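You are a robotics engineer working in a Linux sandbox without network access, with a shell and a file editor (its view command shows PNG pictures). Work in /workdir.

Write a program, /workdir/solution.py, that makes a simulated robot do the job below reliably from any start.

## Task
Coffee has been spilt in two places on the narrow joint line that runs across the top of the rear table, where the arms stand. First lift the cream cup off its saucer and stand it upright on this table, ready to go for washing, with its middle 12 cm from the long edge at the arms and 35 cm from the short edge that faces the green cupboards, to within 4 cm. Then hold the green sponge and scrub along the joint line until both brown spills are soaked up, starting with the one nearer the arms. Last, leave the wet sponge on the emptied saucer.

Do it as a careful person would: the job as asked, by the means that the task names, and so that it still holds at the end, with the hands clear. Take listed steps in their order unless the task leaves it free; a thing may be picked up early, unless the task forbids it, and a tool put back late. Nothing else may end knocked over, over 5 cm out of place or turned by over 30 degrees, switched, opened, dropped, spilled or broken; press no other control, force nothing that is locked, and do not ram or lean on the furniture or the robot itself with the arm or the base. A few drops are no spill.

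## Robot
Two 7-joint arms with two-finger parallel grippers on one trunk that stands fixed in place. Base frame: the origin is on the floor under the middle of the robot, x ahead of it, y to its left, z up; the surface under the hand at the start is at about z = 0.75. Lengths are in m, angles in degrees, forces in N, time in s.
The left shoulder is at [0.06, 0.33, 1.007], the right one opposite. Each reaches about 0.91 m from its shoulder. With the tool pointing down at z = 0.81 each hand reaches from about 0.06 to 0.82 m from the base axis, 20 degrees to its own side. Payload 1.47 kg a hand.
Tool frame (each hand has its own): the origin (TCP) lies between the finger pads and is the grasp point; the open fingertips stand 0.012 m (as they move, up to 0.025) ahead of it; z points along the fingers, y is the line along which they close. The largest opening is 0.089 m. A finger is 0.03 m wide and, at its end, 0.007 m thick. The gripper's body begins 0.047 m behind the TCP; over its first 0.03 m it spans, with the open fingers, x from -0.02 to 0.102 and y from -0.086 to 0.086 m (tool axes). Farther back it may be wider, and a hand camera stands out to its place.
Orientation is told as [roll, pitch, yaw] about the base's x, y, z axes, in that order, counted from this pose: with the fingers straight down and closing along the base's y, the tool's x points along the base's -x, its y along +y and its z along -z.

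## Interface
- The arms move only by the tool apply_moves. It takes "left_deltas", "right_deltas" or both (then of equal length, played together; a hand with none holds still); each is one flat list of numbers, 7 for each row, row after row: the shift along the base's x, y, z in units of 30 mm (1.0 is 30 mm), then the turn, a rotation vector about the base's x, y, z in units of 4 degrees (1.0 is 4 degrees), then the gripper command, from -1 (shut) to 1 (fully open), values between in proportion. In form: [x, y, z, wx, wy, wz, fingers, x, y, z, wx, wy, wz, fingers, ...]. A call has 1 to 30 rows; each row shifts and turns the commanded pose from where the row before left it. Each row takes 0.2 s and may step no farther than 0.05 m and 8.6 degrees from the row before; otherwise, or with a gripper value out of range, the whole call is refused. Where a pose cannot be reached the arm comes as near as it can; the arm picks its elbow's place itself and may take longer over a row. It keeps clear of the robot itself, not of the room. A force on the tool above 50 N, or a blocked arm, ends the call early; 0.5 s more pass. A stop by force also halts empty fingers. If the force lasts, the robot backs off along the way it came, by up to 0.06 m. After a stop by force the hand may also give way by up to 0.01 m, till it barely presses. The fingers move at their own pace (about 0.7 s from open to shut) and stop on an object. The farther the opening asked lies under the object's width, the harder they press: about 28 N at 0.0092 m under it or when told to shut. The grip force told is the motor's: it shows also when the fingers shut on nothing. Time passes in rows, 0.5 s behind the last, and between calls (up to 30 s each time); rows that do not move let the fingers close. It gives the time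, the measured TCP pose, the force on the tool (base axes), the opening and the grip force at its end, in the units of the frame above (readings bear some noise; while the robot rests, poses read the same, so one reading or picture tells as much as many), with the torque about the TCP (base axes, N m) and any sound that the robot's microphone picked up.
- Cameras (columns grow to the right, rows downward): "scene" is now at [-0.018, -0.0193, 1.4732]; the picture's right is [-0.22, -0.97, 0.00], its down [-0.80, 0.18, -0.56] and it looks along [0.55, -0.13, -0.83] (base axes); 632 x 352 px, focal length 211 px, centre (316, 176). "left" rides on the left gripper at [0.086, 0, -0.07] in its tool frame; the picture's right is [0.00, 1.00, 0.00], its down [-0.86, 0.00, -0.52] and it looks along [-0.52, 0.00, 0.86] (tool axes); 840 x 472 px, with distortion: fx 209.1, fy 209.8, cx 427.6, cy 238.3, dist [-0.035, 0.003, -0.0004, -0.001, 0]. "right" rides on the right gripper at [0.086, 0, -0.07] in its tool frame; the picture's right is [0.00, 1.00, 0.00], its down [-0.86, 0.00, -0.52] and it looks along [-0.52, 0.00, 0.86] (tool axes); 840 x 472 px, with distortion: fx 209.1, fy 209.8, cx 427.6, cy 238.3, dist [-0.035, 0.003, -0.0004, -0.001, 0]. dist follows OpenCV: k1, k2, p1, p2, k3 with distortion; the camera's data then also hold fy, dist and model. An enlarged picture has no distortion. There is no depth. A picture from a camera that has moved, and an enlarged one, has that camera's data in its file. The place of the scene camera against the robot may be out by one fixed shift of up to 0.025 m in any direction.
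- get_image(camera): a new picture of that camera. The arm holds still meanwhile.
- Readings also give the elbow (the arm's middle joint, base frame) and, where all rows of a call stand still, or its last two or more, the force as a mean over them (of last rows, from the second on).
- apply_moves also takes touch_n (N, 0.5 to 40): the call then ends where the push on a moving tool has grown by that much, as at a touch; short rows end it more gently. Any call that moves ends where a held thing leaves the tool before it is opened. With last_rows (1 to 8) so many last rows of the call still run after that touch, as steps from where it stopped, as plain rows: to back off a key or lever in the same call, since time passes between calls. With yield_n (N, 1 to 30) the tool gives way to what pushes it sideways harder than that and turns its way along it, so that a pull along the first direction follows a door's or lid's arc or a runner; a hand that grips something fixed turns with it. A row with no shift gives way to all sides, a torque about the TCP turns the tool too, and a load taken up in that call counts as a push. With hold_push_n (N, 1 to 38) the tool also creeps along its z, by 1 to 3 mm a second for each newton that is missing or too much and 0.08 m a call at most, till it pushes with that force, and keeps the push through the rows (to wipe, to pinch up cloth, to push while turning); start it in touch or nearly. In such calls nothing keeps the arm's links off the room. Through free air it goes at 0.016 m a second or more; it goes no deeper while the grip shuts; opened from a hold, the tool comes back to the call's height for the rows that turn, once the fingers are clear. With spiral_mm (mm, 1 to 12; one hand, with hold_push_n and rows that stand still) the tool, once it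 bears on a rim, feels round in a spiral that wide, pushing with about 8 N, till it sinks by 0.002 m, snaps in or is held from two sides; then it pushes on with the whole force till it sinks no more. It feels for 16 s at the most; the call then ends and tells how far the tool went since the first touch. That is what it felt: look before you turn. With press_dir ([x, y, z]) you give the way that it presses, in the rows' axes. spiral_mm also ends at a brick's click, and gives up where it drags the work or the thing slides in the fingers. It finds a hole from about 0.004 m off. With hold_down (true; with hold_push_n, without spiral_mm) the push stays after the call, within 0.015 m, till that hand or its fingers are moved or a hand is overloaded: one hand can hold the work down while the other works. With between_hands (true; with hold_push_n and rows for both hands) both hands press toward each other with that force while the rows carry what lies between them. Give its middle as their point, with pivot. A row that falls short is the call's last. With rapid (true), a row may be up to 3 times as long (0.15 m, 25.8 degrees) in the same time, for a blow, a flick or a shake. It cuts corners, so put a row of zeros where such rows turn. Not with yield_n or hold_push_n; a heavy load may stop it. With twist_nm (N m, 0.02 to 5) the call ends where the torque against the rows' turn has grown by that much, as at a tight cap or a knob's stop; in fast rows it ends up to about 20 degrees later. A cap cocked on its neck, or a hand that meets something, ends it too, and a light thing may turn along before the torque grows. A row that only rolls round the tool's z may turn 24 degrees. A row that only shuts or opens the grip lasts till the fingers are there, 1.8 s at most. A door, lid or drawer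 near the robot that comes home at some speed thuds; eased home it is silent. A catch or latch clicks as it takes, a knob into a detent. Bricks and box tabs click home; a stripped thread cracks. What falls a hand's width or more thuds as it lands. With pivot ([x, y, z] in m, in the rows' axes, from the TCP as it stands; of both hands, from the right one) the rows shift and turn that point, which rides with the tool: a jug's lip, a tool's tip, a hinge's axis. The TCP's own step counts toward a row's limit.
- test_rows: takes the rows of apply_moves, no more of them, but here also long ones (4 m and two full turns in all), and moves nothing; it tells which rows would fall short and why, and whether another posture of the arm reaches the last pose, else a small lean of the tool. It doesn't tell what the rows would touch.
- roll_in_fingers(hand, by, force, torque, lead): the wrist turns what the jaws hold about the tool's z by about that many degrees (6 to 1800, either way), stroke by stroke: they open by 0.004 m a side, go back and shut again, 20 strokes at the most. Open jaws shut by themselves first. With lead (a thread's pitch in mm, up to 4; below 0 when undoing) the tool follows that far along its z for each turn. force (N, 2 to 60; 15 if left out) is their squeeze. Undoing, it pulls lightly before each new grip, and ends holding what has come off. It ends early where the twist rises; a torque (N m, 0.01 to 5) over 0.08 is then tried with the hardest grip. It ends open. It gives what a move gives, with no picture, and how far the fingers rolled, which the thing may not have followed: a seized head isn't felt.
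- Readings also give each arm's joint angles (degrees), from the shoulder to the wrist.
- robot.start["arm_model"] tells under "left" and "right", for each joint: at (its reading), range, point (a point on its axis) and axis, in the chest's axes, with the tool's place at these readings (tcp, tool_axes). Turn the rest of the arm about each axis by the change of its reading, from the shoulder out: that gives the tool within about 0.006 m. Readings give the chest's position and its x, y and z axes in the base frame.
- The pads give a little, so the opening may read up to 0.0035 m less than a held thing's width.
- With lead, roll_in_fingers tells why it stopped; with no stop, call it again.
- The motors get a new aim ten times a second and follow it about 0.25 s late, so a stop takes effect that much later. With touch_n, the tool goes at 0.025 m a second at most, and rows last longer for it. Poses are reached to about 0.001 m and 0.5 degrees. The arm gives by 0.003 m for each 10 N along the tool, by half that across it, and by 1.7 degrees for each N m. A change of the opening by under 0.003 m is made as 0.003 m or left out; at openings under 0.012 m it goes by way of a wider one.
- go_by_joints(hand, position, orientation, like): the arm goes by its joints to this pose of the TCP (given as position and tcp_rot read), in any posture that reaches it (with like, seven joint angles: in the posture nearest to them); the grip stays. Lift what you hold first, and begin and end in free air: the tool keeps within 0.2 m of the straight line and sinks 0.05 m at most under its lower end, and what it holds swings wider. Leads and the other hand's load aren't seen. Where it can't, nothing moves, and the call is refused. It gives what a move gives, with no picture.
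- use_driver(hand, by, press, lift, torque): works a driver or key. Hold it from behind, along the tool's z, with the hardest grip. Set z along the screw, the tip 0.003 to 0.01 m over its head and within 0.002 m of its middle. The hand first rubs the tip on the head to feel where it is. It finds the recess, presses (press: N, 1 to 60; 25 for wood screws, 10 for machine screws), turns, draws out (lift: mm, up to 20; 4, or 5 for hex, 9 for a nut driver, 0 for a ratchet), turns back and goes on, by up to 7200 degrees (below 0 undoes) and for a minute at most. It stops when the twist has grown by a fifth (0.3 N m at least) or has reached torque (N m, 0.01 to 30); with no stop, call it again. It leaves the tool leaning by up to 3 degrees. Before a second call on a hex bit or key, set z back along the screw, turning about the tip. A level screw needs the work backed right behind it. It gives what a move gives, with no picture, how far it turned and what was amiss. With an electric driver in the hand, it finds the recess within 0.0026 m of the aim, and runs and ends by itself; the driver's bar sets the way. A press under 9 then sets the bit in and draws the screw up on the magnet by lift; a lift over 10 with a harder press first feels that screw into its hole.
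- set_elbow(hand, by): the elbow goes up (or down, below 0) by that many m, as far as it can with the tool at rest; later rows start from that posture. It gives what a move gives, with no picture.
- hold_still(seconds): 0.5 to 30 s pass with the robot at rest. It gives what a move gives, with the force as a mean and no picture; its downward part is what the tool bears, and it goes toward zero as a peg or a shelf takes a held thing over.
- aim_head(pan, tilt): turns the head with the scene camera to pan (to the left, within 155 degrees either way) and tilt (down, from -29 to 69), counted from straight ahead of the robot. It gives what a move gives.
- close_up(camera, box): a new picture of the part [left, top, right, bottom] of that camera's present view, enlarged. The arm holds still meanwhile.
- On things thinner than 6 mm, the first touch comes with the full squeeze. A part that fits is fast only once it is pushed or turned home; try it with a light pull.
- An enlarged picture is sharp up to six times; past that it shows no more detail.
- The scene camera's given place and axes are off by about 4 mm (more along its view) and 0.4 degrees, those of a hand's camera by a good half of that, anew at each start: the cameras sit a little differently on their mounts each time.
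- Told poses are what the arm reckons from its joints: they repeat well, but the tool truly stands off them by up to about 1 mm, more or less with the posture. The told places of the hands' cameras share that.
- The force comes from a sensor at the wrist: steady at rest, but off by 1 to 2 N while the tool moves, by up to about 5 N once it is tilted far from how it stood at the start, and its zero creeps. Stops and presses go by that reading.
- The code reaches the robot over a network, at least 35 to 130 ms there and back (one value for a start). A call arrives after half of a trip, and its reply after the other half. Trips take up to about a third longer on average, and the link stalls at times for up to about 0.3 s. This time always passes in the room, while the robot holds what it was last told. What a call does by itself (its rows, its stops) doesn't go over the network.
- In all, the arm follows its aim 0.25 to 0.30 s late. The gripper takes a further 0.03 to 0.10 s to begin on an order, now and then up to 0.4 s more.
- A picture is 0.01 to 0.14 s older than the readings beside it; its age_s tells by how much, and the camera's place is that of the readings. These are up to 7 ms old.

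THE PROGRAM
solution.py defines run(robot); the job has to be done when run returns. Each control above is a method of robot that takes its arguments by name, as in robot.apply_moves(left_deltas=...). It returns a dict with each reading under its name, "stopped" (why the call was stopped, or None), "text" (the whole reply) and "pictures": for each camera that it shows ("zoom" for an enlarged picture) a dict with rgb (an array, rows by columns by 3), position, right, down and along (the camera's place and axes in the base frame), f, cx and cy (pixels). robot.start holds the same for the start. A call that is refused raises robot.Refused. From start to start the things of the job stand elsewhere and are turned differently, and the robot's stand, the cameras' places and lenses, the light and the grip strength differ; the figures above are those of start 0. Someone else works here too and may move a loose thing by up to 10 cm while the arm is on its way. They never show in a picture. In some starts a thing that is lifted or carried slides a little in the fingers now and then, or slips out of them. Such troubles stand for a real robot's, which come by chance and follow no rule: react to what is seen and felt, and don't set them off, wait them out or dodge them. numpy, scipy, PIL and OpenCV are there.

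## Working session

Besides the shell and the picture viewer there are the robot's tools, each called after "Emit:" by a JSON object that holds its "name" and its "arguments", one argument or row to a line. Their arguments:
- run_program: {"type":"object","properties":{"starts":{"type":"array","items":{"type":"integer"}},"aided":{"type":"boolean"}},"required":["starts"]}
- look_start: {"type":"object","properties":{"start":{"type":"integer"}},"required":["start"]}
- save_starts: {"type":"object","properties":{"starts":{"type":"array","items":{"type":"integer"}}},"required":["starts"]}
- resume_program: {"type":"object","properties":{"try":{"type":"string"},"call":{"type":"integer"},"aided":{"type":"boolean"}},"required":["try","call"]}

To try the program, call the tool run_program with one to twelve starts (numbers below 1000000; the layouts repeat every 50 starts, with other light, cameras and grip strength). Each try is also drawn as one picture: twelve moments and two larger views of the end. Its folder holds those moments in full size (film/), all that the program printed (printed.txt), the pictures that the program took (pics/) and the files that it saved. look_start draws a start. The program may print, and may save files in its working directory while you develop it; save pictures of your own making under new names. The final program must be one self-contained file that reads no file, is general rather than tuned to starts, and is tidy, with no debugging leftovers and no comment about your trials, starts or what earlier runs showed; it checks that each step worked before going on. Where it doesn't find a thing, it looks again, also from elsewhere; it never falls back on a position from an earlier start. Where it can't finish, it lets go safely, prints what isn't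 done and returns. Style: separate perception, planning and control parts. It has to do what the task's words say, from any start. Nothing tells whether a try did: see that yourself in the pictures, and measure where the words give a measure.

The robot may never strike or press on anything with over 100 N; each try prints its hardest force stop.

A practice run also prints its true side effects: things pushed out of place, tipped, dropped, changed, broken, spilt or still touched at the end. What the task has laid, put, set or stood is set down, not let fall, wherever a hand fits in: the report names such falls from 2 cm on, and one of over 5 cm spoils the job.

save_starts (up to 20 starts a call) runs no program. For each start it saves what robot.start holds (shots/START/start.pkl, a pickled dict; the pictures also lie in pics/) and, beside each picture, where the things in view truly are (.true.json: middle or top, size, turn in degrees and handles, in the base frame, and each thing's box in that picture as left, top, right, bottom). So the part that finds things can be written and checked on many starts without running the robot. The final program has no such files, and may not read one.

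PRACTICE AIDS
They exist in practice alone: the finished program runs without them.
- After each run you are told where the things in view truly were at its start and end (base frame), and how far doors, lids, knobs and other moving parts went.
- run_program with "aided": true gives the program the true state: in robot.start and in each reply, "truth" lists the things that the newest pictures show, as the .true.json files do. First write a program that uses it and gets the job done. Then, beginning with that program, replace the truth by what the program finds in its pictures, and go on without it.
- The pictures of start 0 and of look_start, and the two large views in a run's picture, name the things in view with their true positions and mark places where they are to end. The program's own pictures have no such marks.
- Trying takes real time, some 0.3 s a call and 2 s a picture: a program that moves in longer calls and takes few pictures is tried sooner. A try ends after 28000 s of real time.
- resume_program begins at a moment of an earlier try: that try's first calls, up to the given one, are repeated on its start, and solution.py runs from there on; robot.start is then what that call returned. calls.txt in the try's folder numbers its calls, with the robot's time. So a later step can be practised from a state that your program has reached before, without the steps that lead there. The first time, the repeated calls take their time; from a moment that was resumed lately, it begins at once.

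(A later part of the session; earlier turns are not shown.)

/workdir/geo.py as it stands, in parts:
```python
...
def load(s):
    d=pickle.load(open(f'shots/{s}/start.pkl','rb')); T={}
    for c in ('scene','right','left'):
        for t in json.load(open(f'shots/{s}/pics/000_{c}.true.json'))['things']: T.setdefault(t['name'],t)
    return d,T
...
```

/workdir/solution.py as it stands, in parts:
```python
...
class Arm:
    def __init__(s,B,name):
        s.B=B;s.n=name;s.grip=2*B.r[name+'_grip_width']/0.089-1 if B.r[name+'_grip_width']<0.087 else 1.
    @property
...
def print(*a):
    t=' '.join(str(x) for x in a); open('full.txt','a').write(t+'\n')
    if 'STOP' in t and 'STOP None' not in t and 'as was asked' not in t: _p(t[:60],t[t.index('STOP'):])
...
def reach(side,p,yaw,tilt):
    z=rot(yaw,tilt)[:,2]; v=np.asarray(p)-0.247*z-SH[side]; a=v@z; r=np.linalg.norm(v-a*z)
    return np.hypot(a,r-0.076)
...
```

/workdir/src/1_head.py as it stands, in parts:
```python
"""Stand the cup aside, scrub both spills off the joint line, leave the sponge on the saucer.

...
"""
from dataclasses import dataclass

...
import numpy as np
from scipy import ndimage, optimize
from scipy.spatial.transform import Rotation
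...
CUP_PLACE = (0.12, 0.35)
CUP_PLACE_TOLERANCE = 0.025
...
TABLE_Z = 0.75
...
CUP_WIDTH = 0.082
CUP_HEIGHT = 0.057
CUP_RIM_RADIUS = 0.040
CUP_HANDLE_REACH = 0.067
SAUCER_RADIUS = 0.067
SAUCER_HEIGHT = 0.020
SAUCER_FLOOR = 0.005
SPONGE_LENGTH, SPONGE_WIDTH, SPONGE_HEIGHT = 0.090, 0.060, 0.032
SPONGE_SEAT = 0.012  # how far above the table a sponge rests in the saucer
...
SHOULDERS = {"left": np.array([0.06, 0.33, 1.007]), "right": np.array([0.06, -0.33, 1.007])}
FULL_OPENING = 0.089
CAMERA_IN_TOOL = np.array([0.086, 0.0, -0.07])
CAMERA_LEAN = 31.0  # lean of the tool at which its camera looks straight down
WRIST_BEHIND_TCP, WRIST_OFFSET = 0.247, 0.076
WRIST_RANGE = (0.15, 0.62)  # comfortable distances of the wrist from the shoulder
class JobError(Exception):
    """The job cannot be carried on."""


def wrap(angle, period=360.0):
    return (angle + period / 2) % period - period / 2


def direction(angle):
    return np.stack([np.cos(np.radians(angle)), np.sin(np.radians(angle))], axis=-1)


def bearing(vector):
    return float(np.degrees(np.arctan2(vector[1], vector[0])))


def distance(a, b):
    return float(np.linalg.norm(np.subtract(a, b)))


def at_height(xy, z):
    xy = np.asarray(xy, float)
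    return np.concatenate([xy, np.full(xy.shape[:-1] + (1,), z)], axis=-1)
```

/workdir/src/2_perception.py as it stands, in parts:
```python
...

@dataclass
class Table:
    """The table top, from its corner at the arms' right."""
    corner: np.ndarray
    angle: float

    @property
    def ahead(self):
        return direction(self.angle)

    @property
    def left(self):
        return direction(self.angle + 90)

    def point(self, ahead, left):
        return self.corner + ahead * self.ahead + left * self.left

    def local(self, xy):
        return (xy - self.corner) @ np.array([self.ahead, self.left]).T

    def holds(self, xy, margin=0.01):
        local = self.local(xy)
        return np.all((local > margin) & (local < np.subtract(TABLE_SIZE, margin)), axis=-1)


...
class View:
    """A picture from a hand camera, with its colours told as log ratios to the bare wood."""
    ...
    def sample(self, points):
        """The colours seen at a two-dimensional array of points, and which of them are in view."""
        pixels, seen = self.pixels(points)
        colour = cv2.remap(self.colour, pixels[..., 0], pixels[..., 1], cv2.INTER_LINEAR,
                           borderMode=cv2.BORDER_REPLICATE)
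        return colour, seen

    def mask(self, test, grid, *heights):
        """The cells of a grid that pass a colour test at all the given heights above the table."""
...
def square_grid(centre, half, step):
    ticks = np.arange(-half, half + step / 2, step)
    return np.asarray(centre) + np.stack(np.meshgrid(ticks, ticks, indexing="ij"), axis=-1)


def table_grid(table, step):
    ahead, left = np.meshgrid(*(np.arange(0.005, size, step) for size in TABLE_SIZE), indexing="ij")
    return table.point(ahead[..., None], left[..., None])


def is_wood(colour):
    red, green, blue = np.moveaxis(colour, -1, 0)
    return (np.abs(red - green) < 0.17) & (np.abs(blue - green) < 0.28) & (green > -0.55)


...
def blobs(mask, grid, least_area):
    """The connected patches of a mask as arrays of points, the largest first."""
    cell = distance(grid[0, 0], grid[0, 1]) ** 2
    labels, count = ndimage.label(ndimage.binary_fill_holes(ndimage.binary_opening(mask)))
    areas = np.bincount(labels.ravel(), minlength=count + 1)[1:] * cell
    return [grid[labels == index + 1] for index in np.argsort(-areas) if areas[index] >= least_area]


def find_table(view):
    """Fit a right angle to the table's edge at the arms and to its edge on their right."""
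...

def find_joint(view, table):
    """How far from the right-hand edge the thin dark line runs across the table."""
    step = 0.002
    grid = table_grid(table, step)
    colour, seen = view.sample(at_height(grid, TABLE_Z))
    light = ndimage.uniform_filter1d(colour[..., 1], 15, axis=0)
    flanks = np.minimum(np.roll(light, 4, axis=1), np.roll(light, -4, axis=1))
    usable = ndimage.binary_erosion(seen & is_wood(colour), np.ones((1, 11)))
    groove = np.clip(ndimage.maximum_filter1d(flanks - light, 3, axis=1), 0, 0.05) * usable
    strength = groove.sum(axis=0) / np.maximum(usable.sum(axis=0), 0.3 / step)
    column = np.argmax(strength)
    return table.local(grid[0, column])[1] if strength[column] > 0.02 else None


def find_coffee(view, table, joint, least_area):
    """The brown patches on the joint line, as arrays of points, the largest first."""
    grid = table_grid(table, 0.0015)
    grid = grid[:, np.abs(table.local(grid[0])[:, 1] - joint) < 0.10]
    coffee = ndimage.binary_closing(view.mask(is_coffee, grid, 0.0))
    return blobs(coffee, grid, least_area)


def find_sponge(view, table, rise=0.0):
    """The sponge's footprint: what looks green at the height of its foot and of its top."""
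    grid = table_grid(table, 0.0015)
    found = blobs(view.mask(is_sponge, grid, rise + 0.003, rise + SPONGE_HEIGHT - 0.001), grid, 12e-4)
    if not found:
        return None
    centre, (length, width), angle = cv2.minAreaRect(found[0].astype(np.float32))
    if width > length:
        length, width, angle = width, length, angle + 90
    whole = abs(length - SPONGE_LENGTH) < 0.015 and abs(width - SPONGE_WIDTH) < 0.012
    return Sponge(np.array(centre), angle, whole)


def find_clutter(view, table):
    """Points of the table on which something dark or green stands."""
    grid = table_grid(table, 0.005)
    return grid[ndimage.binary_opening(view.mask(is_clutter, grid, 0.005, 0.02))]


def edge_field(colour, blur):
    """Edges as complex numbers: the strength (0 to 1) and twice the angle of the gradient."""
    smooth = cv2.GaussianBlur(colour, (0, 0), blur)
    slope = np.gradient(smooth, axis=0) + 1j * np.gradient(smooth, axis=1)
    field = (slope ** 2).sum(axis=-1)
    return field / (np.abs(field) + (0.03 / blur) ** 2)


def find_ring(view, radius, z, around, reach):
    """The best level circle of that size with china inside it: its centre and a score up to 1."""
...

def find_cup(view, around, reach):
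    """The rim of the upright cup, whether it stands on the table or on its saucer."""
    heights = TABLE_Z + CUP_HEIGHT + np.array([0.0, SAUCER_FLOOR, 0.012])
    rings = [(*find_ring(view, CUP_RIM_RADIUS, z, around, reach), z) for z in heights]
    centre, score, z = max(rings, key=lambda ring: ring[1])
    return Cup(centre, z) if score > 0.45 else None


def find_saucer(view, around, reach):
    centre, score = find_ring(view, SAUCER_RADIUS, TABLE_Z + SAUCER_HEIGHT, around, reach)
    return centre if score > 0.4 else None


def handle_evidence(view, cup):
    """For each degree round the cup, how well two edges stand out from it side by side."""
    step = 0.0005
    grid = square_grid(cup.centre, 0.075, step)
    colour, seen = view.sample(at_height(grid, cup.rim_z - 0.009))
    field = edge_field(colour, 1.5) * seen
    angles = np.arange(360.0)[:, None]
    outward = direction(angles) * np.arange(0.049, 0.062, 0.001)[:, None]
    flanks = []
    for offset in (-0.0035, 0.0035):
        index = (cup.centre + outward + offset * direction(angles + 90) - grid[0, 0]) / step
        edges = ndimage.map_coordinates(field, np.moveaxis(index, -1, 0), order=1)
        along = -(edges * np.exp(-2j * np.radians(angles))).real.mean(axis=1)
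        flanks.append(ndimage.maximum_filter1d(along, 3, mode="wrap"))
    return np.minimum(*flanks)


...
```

```bash
cd /workdir; python3 - <<'E'
import pickle,os,numpy as np
J={'left':[],'right':[]};P={'left':[],'right':[]}
for s in os.listdir('shots'):
    d=pickle.load(open(f'shots/{s}/start.pkl','rb'))
    for k in J: J[k].append(d[k+'_joint angles']);P[k].append(d[k+'_position'])
for k in J:
    a=np.array(J[k]);print(k,a.min(0),a.max(0),np.min(P[k],0),np.max(P[k],0)); print(a[np.abs(a[:,6])<120], a[np.abs(a[:,4])>60])
E
python3 - <<'E'
s=open('/workdir/src/2_perception.py').read()
i=s.index('def find_cup(view');j=s.index('def find_saucer')
s=s[:i]+'''def find_cup(view, around, reach):
    """The middle of the upright cup, by its rim."""
    centre, score = find_ring(view, CUP_RIM_RADIUS, CUP_RIM_Z, around, reach)
    return centre if score > 0.5 else None


'''+s[j:]
i=s.index('def handle_evidence')
s=s[:i]+'''def find_handle(view, centre):
    """The bearing at which two edges stand out from the cup side by side."""
    step = 0.0005
    grid = square_grid(centre, 0.075, step)
    colour, seen = view.sample(at_height(grid, CUP_RIM_Z - 0.008))
    field = edge_field(colour, 1.5) * seen
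    angles = np.arange(360.0)[:, None]
    outward = direction(angles) * np.arange(0.049, 0.062, 0.001)[:, None]
    flanks = []
    for offset in (-0.0035, 0.0035):
        index = (centre + outward + offset * direction(angles + 90) - grid[0, 0]) / step
        edges = ndimage.map_coordinates(field, np.moveaxis(index, -1, 0), order=1)
        radial = -(edges * np.exp(-2j * np.radians(angles))).real.mean(axis=1)
        flanks.append(ndimage.maximum_filter1d(radial, 3, mode="wrap"))
    return float(np.argmax(np.minimum(*flanks)))


class FingerGauge:
    """Measures a camera's sideways mounting error: the open fingers must look symmetric."""

    STEP = 0.0002

    def __init__(self):
        across, down = np.meshgrid(np.arange(-325, 326) * self.STEP, np.arange(-30, 60) * self.STEP)
        self.fingertip_plane = np.stack([np.full_like(across, FINGER_HALF_WIDTH), across, down], axis=-1)
        self.darkness = np.ones(across.shape)

    def add(self, view, tool_position, tool_axes):
        """The background changes from picture to picture; the fingers stay dark in all of them."""
        colour, _ = view.sample(tool_position + self.fingertip_plane @ tool_axes.T)
        self.darkness = np.minimum(self.darkness, np.clip((-0.6 - colour[..., 0]) / 0.4, 0, 1))

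    def error(self):
        outline = np.gradient(ndimage.gaussian_filter(self.darkness, 2), axis=1)
        shifts = np.arange(-70, 71)
        match = [-(outline * np.roll(outline[:, ::-1], shift, axis=1)).sum() for shift in shifts]
        return shifts[np.argmax(match)] * self.STEP / 2 if max(match) > 0 else 0.0


'''
s=s.replace('''@dataclass
class Cup:
    centre: np.ndarray
    rim_z: float
    lean: float = 0.0
    handle: float = None
''','''@dataclass
class Cup:
    centre: np.ndarray
    handle: float
''')
s=s.replace('''    angle: float
    whole: bool
''','''    angle: float
    whole: bool

    def distance_to(self, xy):
        local = np.array([direction(self.angle), direction(self.angle + 90)]) @ (xy - self.centre)
        return float(np.linalg.norm(np.maximum(np.abs(local) - (SPONGE_LENGTH / 2, SPONGE_WIDTH / 2), 0)))
''')
i=s.index('def find_coffee');j=s.index('def find_sponge')
s=s[:i]+'''def find_coffee(views, table, joint, least_area):
    """The brown patches on the joint line, as arrays of points, the largest first."""
    grid = table_grid(table, 0.0015)
    grid = grid[:, np.abs(table.local(grid[0])[:, 1] - joint) < 0.10]
    coffee = np.any([view.mask(is_coffee, grid, 0.0) for view in views], axis=0)
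    return blobs(ndimage.binary_closing(coffee), grid, least_area)


def find_spills(views, table):
    """The joint line's place and the two spills on it, the one nearer the arms first."""
    joint = find_joint(views, table)
    spills = [] if joint is None else find_coffee(views, table, joint, 4e-4)[:2]
    if len(spills) < 2:
        return None
    return joint, sorted(spills, key=lambda spill: table.local(spill.mean(axis=0))[0])


'''+s[j:]
i=s.index('def find_joint');j=s.index('def find_coffee')
s=s[:i]+'''def find_joint(views, table):
    """How far from the right-hand edge the thin dark line runs across the table."""
    step = 0.002
    grid = table_grid(table, step)
    strength = np.zeros(grid.shape[1])
    for view in views:
        colour, seen = view.sample(at_height(grid, TABLE_Z))
        light = ndimage.uniform_filter1d(colour[..., 1], 15, axis=0)
        flanks = np.minimum(np.roll(light, 4, axis=1), np.roll(light, -4, axis=1))
        usable = ndimage.binary_erosion(seen & is_wood(colour), np.ones((1, 11)))
        groove = np.clip(ndimage.maximum_filter1d(flanks - light, 3, axis=1), 0, 0.05) * usable
        strength = np.maximum(strength, groove.sum(axis=0) / np.maximum(usable.sum(axis=0), 0.3 / step))
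    column = np.argmax(strength)
    return table.local(grid[0, column])[1] if strength[column] > 0.02 else None


'''+s[j:]
open('/workdir/src/2_perception.py','w').write(s)
h=open('/workdir/src/1_head.py').read()
h=h.replace("CUP_RIM_RADIUS = 0.040\nCUP_HANDLE_REACH = 0.067\n","CUP_RIM_RADIUS = 0.040\nCUP_RIM_Z = 0.811  # within 4 mm, whether the cup stands on the table or on its saucer\n")
h=h.replace("FULL_OPENING = 0.089\n","FULL_OPENING = 0.089\nFINGER_HALF_WIDTH = 0.015\n")
h=h.replace('''    """The job cannot be carried on."""
''','''    """The job cannot be carried on."""


class Setback(Exception):
    """A step went wrong and can be tried again."""
''').replace("from scipy import ndimage, optimize","from scipy import ndimage, spatial").replace("import dataclass","import dataclass, replace")
open('/workdir/src/1_head.py','w').write(h)
E
cat > src/3_planning.py <<'E'
# ======================================================================================
# Planning
# ======================================================================================

FINGERS_DOWN = np.diag([-1.0, 1.0, -1.0])
LEANS = np.arange(0.0, 31.0, 2.0)

CUP_GRIP_DEPTH = 0.016  # of the TCP under the rim
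CUP_SQUEEZE = CUP_WIDTH - 0.013
SPONGE_SQUEEZE = 0.040
SQUEEZED_FINGER_LENGTH = 0.021  # of the fingertips ahead of the TCP when they hold the sponge
LOW_CARRY, HIGH_CARRY = 0.036, 0.048  # of a carried thing's foot: over the saucer, over the clutter
STROKE_LENGTH, STROKES_PER_LANE, SCRUB_FORCE = 0.05, 5, 6.0


@dataclass(frozen=True)
class Pose:
    """A pose of the tool. At a yaw of 180 its camera is on the far side; the lean swings the
    fingers toward the camera's side, about the line along which they close."""
    xy: np.ndarray
    z: float
    yaw: float
    lean: float

    @property
    def position(self):
        return at_height(self.xy, self.z)

    @property
    def axes(self):
        return Rotation.from_euler("yz", [self.lean, self.yaw], degrees=True).as_matrix() @ FINGERS_DOWN

    def raised(self, by):
        return replace(self, z=self.z + by)


def lookouts(side):
    """Poses high over the table from which a hand's camera overlooks it."""
    sign = 1 if side == "left" else -1
    return [Pose(np.array([x, sign * y]), z, 180.0, lean)
            for x, y, z, lean in ((0.32, 0.21, 1.10, 28), (0.46, 0.10, 1.08, 30), (0.30, 0.32, 1.10, 16))]


def parking(side):
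    return Pose(np.array([0.36, 0.42 if side == "left" else -0.42]), 1.08, 180.0, 15.0)


def easy_yaw(side, xy):
    """The yaw with the camera turned away from the shoulder: the middle of the wrist's range."""
    return bearing(xy - SHOULDERS[side][:2]) + 180


def strain(side, poses):
    """How far the worst of these poses takes the wrist out of its comfortable range."""
    worst = 0.0
    for pose in poses:
        along = pose.axes[:, 2]
        to_wrist = pose.position - WRIST_BEHIND_TCP * along - SHOULDERS[side]
        axial = to_wrist @ along
        span = np.hypot(axial, distance(to_wrist, axial * along) - WRIST_OFFSET)
        worst = max(worst, WRIST_RANGE[0] - span, span - WRIST_RANGE[1])
    return worst


def least_lean(side, poses, leans=LEANS):
    """The first of the leans at which all the poses are within easy reach, or else the best."""
    return min(leans, key=lambda lean: strain(side, [replace(pose, lean=lean) for pose in poses]))


def plan_close_look(side, xy):
    """Put the camera as nearly straight over a thing as the arm allows."""
    yaw = easy_yaw(side, xy)
    pose = Pose(xy - 0.04 * direction(yaw + 180), 0.875, yaw, 0.0)
    return replace(pose, lean=least_lean(side, [pose], LEANS[::-1]))


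def plan_cup_grip(side, cup, place):
    """Straddle the rim, with the fingers well to either side of the handle."""
    easy = easy_yaw(side, cup.centre)
    options = []
    for camera_side, penalty in ((180, 0), (0, 60)):
        for swing in range(-40, 41, 10):
            yaw = easy + wrap(cup.handle + camera_side + swing - easy)
            grip = Pose(cup.centre, CUP_RIM_Z - CUP_GRIP_DEPTH, yaw, 0.0)
            poses = [grip, grip.raised(0.07), replace(grip, xy=place)]
            lean = least_lean(side, poses)
            twist = max(abs(yaw - easy), abs(yaw - easy_yaw(side, place)))
            cost = (penalty + abs(swing) + lean + 0.3 * twist + 5 * max(twist - 100, 0)
                    + 1e4 * strain(side, [replace(pose, lean=lean) for pose in poses]))
            options.append((cost, replace(grip, lean=lean)))
    return min(options, key=lambda option: option[0])[1]


def plan_carry(start, goal, clutter):
    """Waypoints and a height: low and round the clutter if the detour is short, else over it."""
    if len(clutter) == 0:
        return [goal], LOW_CARRY
    tree = spatial.cKDTree(clutter)
    corners = square_grid((start + goal) / 2, 0.16, 0.02).reshape(-1, 2)
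    detours = [distance(start, corner) + distance(corner, goal) - distance(start, goal) for corner in corners]
    for index in np.argsort(detours):
        way = np.vstack([np.linspace(start, corners[index], 30), np.linspace(corners[index], goal, 30)])
        if detours[index] < 0.10 and tree.query(way)[0].min() > 0.055:
            return [corners[index], goal], LOW_CARRY
    return [goal], HIGH_CARRY


def fingertip_depth(lean):
    """How far under the TCP the lowest corner of a finger lies while it holds the sponge."""
    return float(direction(lean) @ (SQUEEZED_FINGER_LENGTH, FINGER_HALF_WIDTH))


def plan_sponge_grip(side, sponge, rise, work):
    """Take the sponge across its width, leaning so that it lies flat at all the poses of its work."""
    easy = easy_yaw(side, sponge.centre)
    grip = Pose(sponge.centre, TABLE_Z + SPONGE_HEIGHT, easy + wrap(sponge.angle - easy, 180), 0.0)
    lean = least_lean(side, [grip, grip.raised(0.09), *work])
    return replace(grip, z=TABLE_Z + rise + 0.011 + fingertip_depth(lean), lean=lean)


def plan_scrub(table, spill):
    """Strokes to and fro along the joint line: through the spill's middle, then down each flank.

    The sponge's front edge goes just past the spill, which keeps the hand off what stands behind.
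    """
    local = table.local(spill)
    (near, right), (far, left) = local.min(axis=0), local.max(axis=0)
    front = max(far + 0.022 - SPONGE_LENGTH / 2, (near + far) / 2)
    middle, spread = (right + left) / 2, max((left - right) / 2 - 0.017, 0.008)
    return [[table.point(ahead, lane) for ahead in (front - STROKE_LENGTH, front) * STROKES_PER_LANE]
            for lane in (middle, middle + spread, middle - spread)]


E
cat > src/4_control.py <<'E'
# ======================================================================================
# Control
# ======================================================================================

ROW_TIME, ROWS_PER_CALL, SHIFT_UNIT, TURN_UNIT, TURN_PER_ROW = 0.2, 30, 0.03, 4.0, 8.0
FREE_SPEED, CARRY_SPEED, FEELING_SPEED = 0.2, 0.09, 0.025


class Hand:
    """One arm with its gripper and camera."""

    def __init__(self, robot, side, readings):
        self.robot, self.side, self.readings = robot, side, readings
        self.opening = FULL_OPENING
        self.load = None
        self.gauge = FingerGauge()

    def reading(self, name):
        return np.array(self.readings[f"{self.side}_{name}"], float)

    @property
    def axes(self):
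        return Rotation.from_euler("xyz", self.reading("tcp_rot"), degrees=True).as_matrix() @ FINGERS_DOWN

    @property
    def pose(self):
        """The measured pose, its yaw counted the way round that the last joint has turned."""
        position, axes = self.reading("position"), self.axes
        yaw = bearing(axes[:2, 1]) - 90
        lean = bearing((-axes[2, 2], -axes[:2, 2] @ direction(yaw)))
        twist = self.reading("joint angles")[6] * (1 if self.side == "left" else -1)
        expected = easy_yaw(self.side, position[:2]) + twist
        return Pose(position[:2], position[2], expected + wrap(yaw - expected), lean)

    def look(self):
        view = View(self.robot.get_image(camera=self.side)["pictures"][self.side], self.load is not None)
        if self.opening == FULL_OPENING:
            self.gauge.add(view, self.pose.position, self.axes)
        view.position -= self.gauge.error() * self.axes[:, 1]
        return view

    def _play(self, steps, **options):
        """Play rows of shifts and turns. Tells why they were stopped, if they were."""
        fingers = 2 * self.opening / FULL_OPENING - 1
        rows = np.array([[*(shift / SHIFT_UNIT), *(turn / TURN_UNIT), fingers] for shift, turn in steps])
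        for part in np.array_split(rows, int(np.ceil(len(rows) / ROWS_PER_CALL))):
            reply = self.robot.apply_moves(**{f"{self.side}_deltas": part.ravel().tolist()}, **options)
            self.readings.update(reply)
            if self.load and self.reading("finger_force") < 2.5:
                lost, self.load = self.load, None
                raise Setback(f"the {lost} slipped out of the fingers")
            if reply["stopped"]:
                return reply["stopped"]
        return None

    def _steps_to(self, target, speed):
        start = self.pose
        shift = target.position - start.position
        turn = np.hypot(target.yaw - start.yaw, target.lean - start.lean)
        count = int(max(np.linalg.norm(shift) / (speed * ROW_TIME), turn / TURN_PER_ROW)) + 1
        axes = [replace(target, yaw=yaw, lean=lean).axes for yaw, lean in
                np.linspace((start.yaw, start.lean), (target.yaw, target.lean), count + 1)[1:]]
        return [(shift / count, Rotation.from_matrix(after @ before.T).as_rotvec(degrees=True))
                for before, after in zip([self.axes] + axes, axes)]

    def move(self, target, tolerance=0.005):
        """Go straight to a pose, and make sure that the tool got there."""
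        for _ in range(3):
            stop = self._play(self._steps_to(target, CARRY_SPEED if self.load else FREE_SPEED))
            if stop:
                raise Setback(f"the {self.side} arm was {stop}")
            miss = distance(self.pose.position, target.position)
            turn = np.degrees(Rotation.from_matrix(self.axes @ target.axes.T).magnitude())
            if miss < tolerance and turn < 3:
                return
        if miss > 0.005 or turn >= 3:
            raise Setback(f"the {self.side} arm fell short of a pose")

    def rise_to(self, z):
        if self.pose.z < z:
            self.move(replace(self.pose, z=z))

    def feel_to(self, target, force):
        """Go slowly toward a pose. Tells whether something was touched on the way."""
        return bool(self._play(self._steps_to(target, FEELING_SPEED), touch_n=force))

    def lower_to_rest(self, expected):
        """Lower the load until it bears. Tells how much higher than expected it came to rest."""
        deepest = expected.raised(-0.012)
        if not self.feel_to(deepest, 2.5):
            raise Setback(f"found nothing under the {self.load}")
        while self.pose.z > expected.z + 0.003:
            before = self.pose.z
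            if not self.feel_to(deepest, 2.5) or self.pose.z > before - 0.002:
                break
        return self.pose.z - expected.z

    def _set_opening(self, width):
        self.opening = width
        self._play([(np.zeros(3), np.zeros(3))] * 3)

    def grip(self, thing, width):
        self._set_opening(width)
        if self.reading("finger_force") < 3:
            raise Setback(f"the fingers missed the {thing}")
        self.load = thing

    def release(self):
        self.load = None
        self._set_opening(FULL_OPENING)

    def wipe(self, waypoints, force):
        """Slide the load through the waypoints, pressing it down all the way."""
        steps, here = [], self.pose.xy
        for point in waypoints:
            count = int(distance(here, point) / (CARRY_SPEED * ROW_TIME)) + 1
            steps += [(at_height((point - here) / count, 0.0), np.zeros(3))] * count
            here = point
        stop = self._play(steps, hold_push_n=force, press_dir=[0, 0, -1])
        if stop:
            raise Setback(f"the wipe was {stop}")

    def withdraw(self):
        """Set down what is held, and end with open fingers above the things on the table."""
        if self.load:
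            with suppress(Setback):
                self.feel_to(replace(self.pose, z=TABLE_Z + 0.027), 3.0)
        if self.opening != FULL_OPENING:
            self.release()
        self.rise_to(0.88)

    def park(self):
        self.withdraw()
        self.move(parking(self.side))


E
cat > src/5_job.py <<'E'
# ======================================================================================
# The job
# ======================================================================================

ATTEMPTS = 6


class Job:
    def __init__(self, robot):
        readings = dict(robot.start)
        self.left, self.right = Hand(robot, "left", readings), Hand(robot, "right", readings)
        self.table = self.joint = self.spills = self.saucer = None
        self.sponge_pose = None  # the tool's pose when the held sponge lies flat on the table

    # ---------------------------------------------------------------- looking

    def search(self, hand, what, find):
        """Look for a thing from one lookout after another."""
        for lookout in lookouts(hand.side):
            hand.move(lookout)
            found = find(hand.look())
            if found is not None:
                return found
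        raise JobError(f"{what} is nowhere to be seen")

    @property
    def work_area(self):
        """The middle and the radius of the part of the table that the arms can reach."""
        return self.table.point(0.3, 0.5), 0.42

    def survey(self):
        views = []

        def with_spills(view):
            views.append(view)
            return find_spills(views, self.table)

        def with_table(view):
            views.append(view)
            return find_table(view)

        self.left.park()
        self.table = self.search(self.right, "the table's corner", with_table)
        self.saucer = self.search(self.right, "the saucer", lambda view: find_saucer(view, *self.work_area))
        self.right.park()
        self.joint, self.spills = self.search(self.left, "a spill on the joint line", with_spills)
        self.left.park()

    def attempt(self, hand, step):
        """Repeat a step after setbacks, until it tells that its result has been seen."""
        for _ in range(ATTEMPTS):
            try:
                if step():
                    return
            except Setback as setback:
                print(f"Trying again: {setback}.")
                hand.withdraw()
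        raise JobError("too many setbacks")

    # ---------------------------------------------------------------- the cup

    def stand_cup_aside(self):
        self.attempt(self.right, self.move_cup)
        self.right.park()

    def move_cup(self):
        hand, place = self.right, self.table.point(*CUP_PLACE)
        centre = self.search(hand, "the upright cup", lambda view: find_cup(view, *self.work_area))
        if distance(centre, place) < CUP_PLACE_TOLERANCE:
            return True
        overview = hand.look()
        sponge = find_sponge(overview, self.table)
        if sponge is not None and sponge.distance_to(place) < 0.068:
            hand.park()
            self.attempt(self.left, lambda: self.shift_sponge(place))
            return False
        grip = self.take_cup(centre, place)
        on_saucer = distance(grip.xy, self.saucer) < SAUCER_RADIUS + 0.05
        standing = replace(grip, xy=place, z=hand.pose.z - SAUCER_FLOOR * on_saucer)
        waypoints, height = plan_carry(grip.xy, place, find_clutter(overview, self.table))
        for xy in [grip.xy, *waypoints]:
            hand.move(replace(standing, xy=xy).raised(height))
        if hand.lower_to_rest(standing) > 0.022:
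            hand.move(standing.raised(HIGH_CARRY))
            hand.move(replace(standing, xy=grip.xy).raised(HIGH_CARRY))
            raise Setback("something lies at the cup's place")
        hand.withdraw()
        return False

    def measure_cup(self, around):
        view = self.right.look()
        centre = find_cup(view, around, 0.14)
        if centre is None:
            raise Setback("the cup is not where it was")
        return Cup(centre, find_handle(view, centre))

    def take_cup(self, centre, place):
        hand = self.right
        hand.move(plan_close_look(hand.side, centre))
        cup = self.measure_cup(centre)
        for _ in range(4):
            grip = plan_cup_grip(hand.side, cup, place)
            hand.move(grip.raised(0.065))
            before, cup = cup, self.measure_cup(cup.centre)
            if distance(cup.centre, before.centre) < 0.01 and abs(wrap(cup.handle - before.handle)) < 12:
                break
        else:
            raise Setback("the cup's place and turn did not read the same twice")
        grip = replace(grip, xy=cup.centre)
        hand.move(grip.raised(0.042), tolerance=0.001)
        if hand.feel_to(grip, 2.5):
            raise Setback("a finger came down on the cup")
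        hand.grip("cup", CUP_SQUEEZE)
        if abs(hand.reading("grip_width") - CUP_WIDTH) > 0.006:
            raise Setback("the fingers are not across the cup's rim")
        return grip

    # ---------------------------------------------------------------- the sponge

    @property
    def dry_spot(self):
        """The point of the joint line half way between the spills."""
        ahead = np.mean([self.table.local(spill.mean(axis=0))[0] for spill in self.spills])
        return self.table.point(ahead, self.joint)

    def sponge_work(self):
        """The poses at which the sponge has to lie flat."""
        z = TABLE_Z + SPONGE_HEIGHT
        strokes = [xy for spill in self.spills for lane in plan_scrub(self.table, spill) for xy in lane[:2]]
        return [Pose(self.saucer, z + HIGH_CARRY, easy_yaw("left", self.saucer), 0.0),
                *(Pose(xy, z, self.table.angle + 180, 0.0) for xy in strokes)]

    def sponge_rise(self, xy):
        return SPONGE_SEAT if distance(xy, self.saucer) < SAUCER_RADIUS + 0.02 else 0.0

    def take_sponge(self):
        hand = self.left
        if hand.load:
            return
        sponge = self.search(hand, "the sponge", lambda view: find_sponge(view, self.table))
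        for _ in range(4):
            rise = self.sponge_rise(sponge.centre)
            grip = plan_sponge_grip(hand.side, sponge, rise, self.sponge_work())
            hand.move(grip.raised(0.09))
            before, sponge = sponge, find_sponge(hand.look(), self.table, rise)
            if sponge is None:
                raise Setback("the sponge is not where it was")
            turned = abs(wrap(sponge.angle - before.angle, 180))
            if distance(sponge.centre, before.centre) < 0.012 and turned < 8:
                break
        else:
            raise Setback("the sponge's place and turn did not read the same twice")
        grip = replace(grip, xy=sponge.centre, yaw=grip.yaw + wrap(sponge.angle - grip.yaw, 180))
        hand.move(grip.raised(0.045))
        if hand.feel_to(grip, 3.5) and hand.pose.z > grip.z + 0.006:
            raise Setback("a finger came down on something beside the sponge")
        hand.grip("sponge", SPONGE_SQUEEZE)
        self.sponge_pose = replace(grip, z=grip.z - rise + 0.005, yaw=self.table.angle + 180)

    def carry_sponge(self, pose):
        """Bring the sponge over the place where the tool would have this pose."""
        hand = self.left
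        height = self.sponge_pose.z + LOW_CARRY + 0.005
        if hand.pose.z < height - 0.005:
            hand.rise_to(height)
        hand.move(replace(pose, z=height))

    def lay_sponge(self, pose):
        self.carry_sponge(pose)
        self.left.lower_to_rest(pose)
        self.left.withdraw()

    def shift_sponge(self, place):
        """Take the sponge out of the cup's way."""
        self.take_sponge()
        self.lay_sponge(replace(self.sponge_pose, xy=self.dry_spot))
        self.left.park()
        return True

    def scrub(self, spill):
        self.attempt(self.left, lambda: self.scrub_once(spill))

    def scrub_once(self, spill):
        """Come down at the near spill, wipe along the line to this one, scrub it and look."""
        hand, table = self.left, self.table
        self.take_sponge()
        start = replace(self.sponge_pose, xy=self.spills[0].mean(axis=0))
        self.carry_sponge(start)
        if hand.lower_to_rest(start) > 0.009:
            self.lay_sponge(replace(start, xy=self.dry_spot))
            raise Setback("the sponge has slid down in the fingers")
        for lane in plan_scrub(table, spill):
            hand.wipe(lane, SCRUB_FORCE)
            if hand.pose.z - fingertip_depth(start.lean) < TABLE_Z + 0.002:
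                self.lay_sponge(replace(start, xy=self.dry_spot))
                raise Setback("the sponge has slid up in the fingers")
        middle = spill.mean(axis=0)
        self.carry_sponge(replace(start, xy=middle - 0.03 * table.ahead - 0.12 * table.left))
        remains = find_coffee([hand.look()], table, self.joint, 0.3e-4)
        return not any(distance(patch.mean(axis=0), middle) < 0.07 for patch in remains)

    def leave_sponge(self):
        self.attempt(self.left, self.put_sponge_on_saucer)
        self.left.park()

    def put_sponge_on_saucer(self):
        hand = self.left
        self.take_sponge()
        for _ in range(3):
            pose = replace(self.sponge_pose, xy=self.saucer, yaw=easy_yaw(hand.side, self.saucer))
            pose = replace(pose, lean=least_lean(hand.side, [pose.raised(HIGH_CARRY)], LEANS[LEANS >= pose.lean]))
            self.carry_sponge(pose)
            before, self.saucer = self.saucer, self.locate_saucer()
            if distance(before, self.saucer) < 0.015:
                break
        self.lay_sponge(replace(pose, xy=self.saucer).raised(SPONGE_SEAT))
        view = hand.look()
        sponge, saucer = find_sponge(view, self.table, SPONGE_SEAT), find_saucer(view, self.saucer, 0.05)
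        self.saucer = self.saucer if saucer is None else saucer
        return sponge is not None and distance(sponge.centre, self.saucer) < 0.02

    def locate_saucer(self):
        saucer = find_saucer(self.left.look(), self.saucer, 0.13)
        if saucer is None:
            self.carry_sponge(replace(self.sponge_pose, xy=self.dry_spot))
            saucer = self.search(self.right, "the saucer", lambda view: find_saucer(view, *self.work_area))
            self.right.park()
        return saucer

    def stand_clear(self):
        for hand in (self.left, self.right):
            with suppress(Setback):
                hand.park()


def run(robot):
    job = Job(robot)
    steps = [
        ("finding the table, the saucer and the spills", job.survey),
        ("standing the cup at its place", job.stand_cup_aside),
        ("soaking up the near spill", lambda: job.scrub(job.spills[0])),
        ("soaking up the far spill", lambda: job.scrub(job.spills[1])),
        ("leaving the sponge on the saucer", job.leave_sponge),
        ("making sure that the cup is still at its place", job.stand_cup_aside),
    ]
    for index, (_, step) in enumerate(steps):
        try:
            step()
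        except (JobError, Setback, robot.Refused) as error:
            job.stand_clear()
            print(f"Stopped: {error}. Not done: {'; '.join(name for name, _ in steps[index:])}.")
            return
    print("Done: the cup is at its place, both spills are soaked up and the sponge is on the saucer.")
E
sed -i 's/^from dataclasses/from contextlib import suppress\nfrom dataclasses/' src/1_head.py
cat > src/dev.py <<'E'


# ---- development hooks
import pickle as _pk, inspect as _ins
_run=run
def run(robot):
    log=[];out=open('full.txt','w')
    class Proxy:
        def __getattr__(s,n):
            a=getattr(robot,n)
            if n not in('apply_moves','get_image'): return a
            def f(**k):
                r=a(**k);who='/'.join(x.function for x in _ins.stack()[1:7][::-1] if x.function not in('<lambda>','_play','attempt','run','_run'))
                tr=[(t['name'][:6],t['centre'],t.get('tilt')) for t in r.get('truth') or [] if t['name'] in('coffee cup','saucer','sponge')]
                if n=='get_image':
                    c=k['camera'];p=dict(r['pictures'][c]);p['truth']=r.get('truth');p['tag']=f'{len(log)}_{who}';p['side']=c
                    p['tcp']=np.array(last[c+'_position']);p['R']=Rotation.from_euler('xyz',last[c+'_tcp_rot'],degrees=True).as_matrix()@FINGERS_DOWN
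                    p['holding']=last[c+'_grip_width']<0.086
                    p['jpg']=cv2.imencode('.png',p.pop('rgb'))[1];log.append(p);_pk.dump(log,open('log.pkl','wb'))
                    print('LOOK',c,p['tag'],tr,file=out,flush=True)
                else:
                    last.update(r);c='left' if 'left_deltas' in k else 'right'
                    print(f"t={r['time']:.1f}",c,who,r[c+'_position'],r[c+'_tcp_rot'],'F',r[c+'_wrist_force'],'w',r[c+'_grip_width'],r[c+'_finger_force'],'J',r[c+'_joint angles'],'E',r[c+'_elbow'],'STOP '+r['stopped'][:70] if r['stopped'] else '',file=out,flush=True)
                return r
            return f
    last=dict(robot.start)
    _run(Proxy())
    if 'FINAL_ZOOM' in globals():
        T=[t for p in log for t in p['truth'] or [] if t['name']=='rear table']
        robot.aim_head(pan=10,tilt=55)
        p=robot.get_image(camera='scene')['pictures']['scene']
        J=_jobs[-1]
        if J.spills:
            for P in (J.spills[0].mean(0),J.dry_spot,J.spills[1].mean(0),J.saucer):
                d=at_height(P,0.75)-p['position'];z=d@p['along'];u=p['cx']+p['f']*(d@p['right'])/z;v=p['cy']+p['f']*(d@p['down'])/z;h=0.09*p['f']/z
                robot.close_up(camera='scene',box=[float(x) for x in(u-h,v-h,u+h,v+h)])
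_jobs=[];_init=Job.__init__
def _i(s,r): _init(s,r);_jobs.append(s)
Job.__init__=_i
FINAL_ZOOM=1
E
cat > build.sh <<'E'
cd /workdir; cat src/[1-5]_*.py > final.py; if [ "$1" = dev ]; then cat final.py src/dev.py > solution.py; else cp final.py solution.py; fi; python3 -c "import solution" && wc -l solution.py
E
sh build.sh dev
```

```text
left [ -60.3  -50.  -114.2  111.9  -35.    69.2 -166. ] [ 82.8  67.2  47.2 126.3  58.9 101.1 159.5] [0.3499 0.1138 0.9997] [0.5008 0.3735 1.0978]
[] []
right [ -48.9  -44.9  -70.5  102.4  -41.8   66.  -150.4] [103.6   7.9  16.4 125.5   4.6  87.6 145.6] [ 0.3628 -0.6463  0.9881] [ 0.4949 -0.0323  1.0968]
[] []
938 solution.py
```

Emit:
{"name": "run_program", "arguments": {
  "starts": [1,7,19],
  "aided": true
}}

```text
start 1: the program ran to its end; ended at 143 s after 78 calls; force stops 0; side effects: none; picture: runs/009_start1/film.png
truly, at the start (base frame, m): coffee cup middle [0.52, -0.033, 0.783], turned -55.0 degrees; rear table top [0.607, 0.2, 0.75], turned 90.0 degrees; sponge middle [0.353, 0.032, 0.766]; saucer middle [0.513, -0.023, 0.76], turned 90.0 degrees; glasses case lid middle [0.504, -0.178, 0.779], turned to -0.0 degrees (shut 0.0, open 95.0); glasses case middle [0.504, -0.178, 0.759], turned 114.0 degrees; glass pebble middle [0.317, 0.464, 0.753], turned 170.0 degrees; glass pebble middle [0.276, 0.435, 0.753], turned -110.0 degrees; glass pebble middle [0.268, 0.46, 0.753], turned -30.0 degrees; plastic wrapping film middle [0.508, 0.58, 0.754], its own corners [[0.67, 0.526, 0.758], [0.592, 0.729, 0.754], [0.354, 0.624, 0.762], [0.425, 0.471, 0.782]], 90% lying open; kitchen roll middle [0.869, 0.188, 0.862], turned 90.0 degrees
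truly, at the end (base frame, m): coffee cup middle [0.362, -0.182, 0.778], turned -53.0 degrees; rear table top [0.607, 0.2, 0.75], turned 90.0 degrees; sponge middle [0.515, -0.025, 0.778]; saucer middle [0.513, -0.023, 0.76], turned 90.0 degrees; plastic wrapping film middle [0.508, 0.58, 0.754], its own corners [[0.67, 0.526, 0.758], [0.592, 0.729, 0.754], [0.354, 0.624, 0.762], [0.425, 0.471, 0.782]], 90% lying open; glasses case lid middle [0.504, -0.178, 0.779], turned to -0.0 degrees (shut 0.0, open 95.0); glasses case middle [0.504, -0.178, 0.759], turned 114.0 degrees
truly, parts that move: glasses case lid turns from 0 (shut) to 95 (open) degrees: -0 at the start, -0 to -0 on the way, -0 at the end
Done: the cup is at its place, both spills are soaked up and the sponge is on the saucer.

start 7: the program ran to its end; ended at 152 s after 76 calls; force stops 0; side effects: none; picture: runs/009_start7/film.png
truly, at the start (base frame, m): coffee cup middle [0.517, -0.033, 0.783], turned -55.0 degrees; rear table top [0.607, 0.2, 0.75], turned 90.0 degrees; sponge middle [0.378, -0.053, 0.766]; saucer middle [0.51, -0.023, 0.76], turned 90.0 degrees; glasses case lid middle [0.502, -0.178, 0.779], turned to -0.0 degrees (shut 0.0, open 95.0); glasses case middle [0.502, -0.178, 0.759], turned 114.0 degrees; glass pebble middle [0.275, 0.435, 0.753], turned -110.0 degrees
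truly, at the end (base frame, m): coffee cup middle [0.371, -0.172, 0.778], turned -55.0 degrees; rear table top [0.607, 0.2, 0.75], turned 90.0 degrees; sponge middle [0.51, -0.023, 0.778]; saucer middle [0.51, -0.023, 0.76], turned 90.0 degrees; plastic wrapping film middle [0.508, 0.58, 0.754], its own corners [[0.669, 0.526, 0.758], [0.592, 0.73, 0.754], [0.354, 0.624, 0.762], [0.425, 0.471, 0.782]], 90% lying open; glasses case lid middle [0.502, -0.178, 0.779], turned to -0.0 degrees (shut 0.0, open 95.0); glasses case middle [0.502, -0.178, 0.759], turned 114.0 degrees
truly, parts that move: glasses case lid turns from 0 (shut) to 95 (open) degrees: -0 at the start, -0 to -0 on the way, -0 at the end
Done: the cup is at its place, both spills are soaked up and the sponge is on the saucer.

start 19: the program ran to its end; ended at 148 s after 77 calls; force stops 0; side effects: none; picture: runs/009_start19/film.png
truly, at the start (base frame, m): coffee cup middle [0.594, -0.033, 0.783], turned -55.0 degrees; rear table top [0.607, 0.2, 0.75], turned 90.0 degrees; sponge middle [0.484, 0.135, 0.766]; saucer middle [0.587, -0.023, 0.76], turned 90.0 degrees; glasses case lid middle [0.578, -0.178, 0.779], turned to -0.0 degrees (shut 0.0, open 95.0); glasses case middle [0.578, -0.178, 0.759], turned 114.0 degrees
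truly, at the end (base frame, m): coffee cup middle [0.368, -0.176, 0.778], turned -55.0 degrees; rear table top [0.607, 0.2, 0.75], turned 90.0 degrees; sponge middle [0.591, -0.025, 0.778]; saucer middle [0.587, -0.023, 0.76], turned 90.0 degrees; plastic wrapping film middle [0.508, 0.58, 0.754], its own corners [[0.669, 0.526, 0.758], [0.592, 0.73, 0.754], [0.354, 0.624, 0.762], [0.425, 0.471, 0.782]], 90% lying open; glasses case lid middle [0.578, -0.178, 0.779], turned to -0.0 degrees (shut 0.0, open 95.0)
truly, parts that move: glasses case lid turns from 0 (shut) to 95 (open) degrees: -0 at the start, -0 to -0 on the way, -0 at the end
Done: the cup is at its place, both spills are soaked up and the sponge is on the saucer.
```

```bash
cd /workdir && ls && ls runs && wc -l src/*.py && cat build.sh && cat src/1_head.py
```

```text
build.sh
e.py
e1.py
e2.py
e3.py
e4.py
e5.py
enh.py
final.py
geo.py
lib0.py
mm.py
mont.py
o1.py
pics
runs
shots
sl.py
solution.py
src
start0
summ.py
t1.py
t2.py
tp.py
002_start4
003_start4
004_start4
005_start13
006_start14
006_start18
007_start0
007_start1
007_start11
007_start12
007_start2
007_start3
007_start5
007_start6
007_start7
007_start8
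009_start1
009_start19
009_start7
   70 src/1_head.py
  306 src/2_perception.py
  133 src/3_planning.py
  136 src/4_control.py
  253 src/5_job.py
   40 src/dev.py
  938 total
cd /workdir; cat src/[1-5]_*.py > final.py; if [ "$1" = dev ]; then cat final.py src/dev.py > solution.py; else cp final.py solution.py; fi; python3 -c "import solution" && wc -l solution.py
"""Stand the cup aside, scrub both spills off the joint line, leave the sponge on the saucer.

The right hand moves the cup and the left hand works the sponge. Everything is found with the
hand cameras. The file has four parts: perception, planning, control and the job itself.
Lengths are in metres and angles in degrees, in the base frame.
"""
from contextlib import suppress
from dataclasses import dataclass, replace

import cv2
import numpy as np
from scipy import ndimage, spatial
from scipy.spatial.transform import Rotation

# What the task asks: the cup's place, from the edge at the arms and from the right-hand edge.
CUP_PLACE = (0.12, 0.35)
CUP_PLACE_TOLERANCE = 0.025

# Sizes of the things.
TABLE_Z = 0.75
TABLE_SIZE = (0.70, 1.40)
CUP_WIDTH = 0.082
CUP_HEIGHT = 0.057
CUP_RIM_RADIUS = 0.040
CUP_RIM_Z = 0.811  # within 4 mm, whether the cup stands on the table or on its saucer
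SAUCER_RADIUS = 0.067
SAUCER_HEIGHT = 0.020
SAUCER_FLOOR = 0.005
SPONGE_LENGTH, SPONGE_WIDTH, SPONGE_HEIGHT = 0.090, 0.060, 0.032
SPONGE_SEAT = 0.012  # how far above the table a sponge rests in the saucer

# The robot.
SHOULDERS = {"left": np.array([0.06, 0.33, 1.007]), "right": np.array([0.06, -0.33, 1.007])}
FULL_OPENING = 0.089
FINGER_HALF_WIDTH = 0.015
CAMERA_IN_TOOL = np.array([0.086, 0.0, -0.07])
CAMERA_LEAN = 31.0  # lean of the tool at which its camera looks straight down
WRIST_BEHIND_TCP, WRIST_OFFSET = 0.247, 0.076
WRIST_RANGE = (0.15, 0.62)  # comfortable distances of the wrist from the shoulder


class JobError(Exception):
    """The job cannot be carried on."""


class Setback(Exception):
    """A step went wrong and can be tried again."""


def wrap(angle, period=360.0):
    return (angle + period / 2) % period - period / 2


def direction(angle):
    return np.stack([np.cos(np.radians(angle)), np.sin(np.radians(angle))], axis=-1)


def bearing(vector):
    return float(np.degrees(np.arctan2(vector[1], vector[0])))


def distance(a, b):
    return float(np.linalg.norm(np.subtract(a, b)))


def at_height(xy, z):
    xy = np.asarray(xy, float)
    return np.concatenate([xy, np.full(xy.shape[:-1] + (1,), z)], axis=-1)
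```

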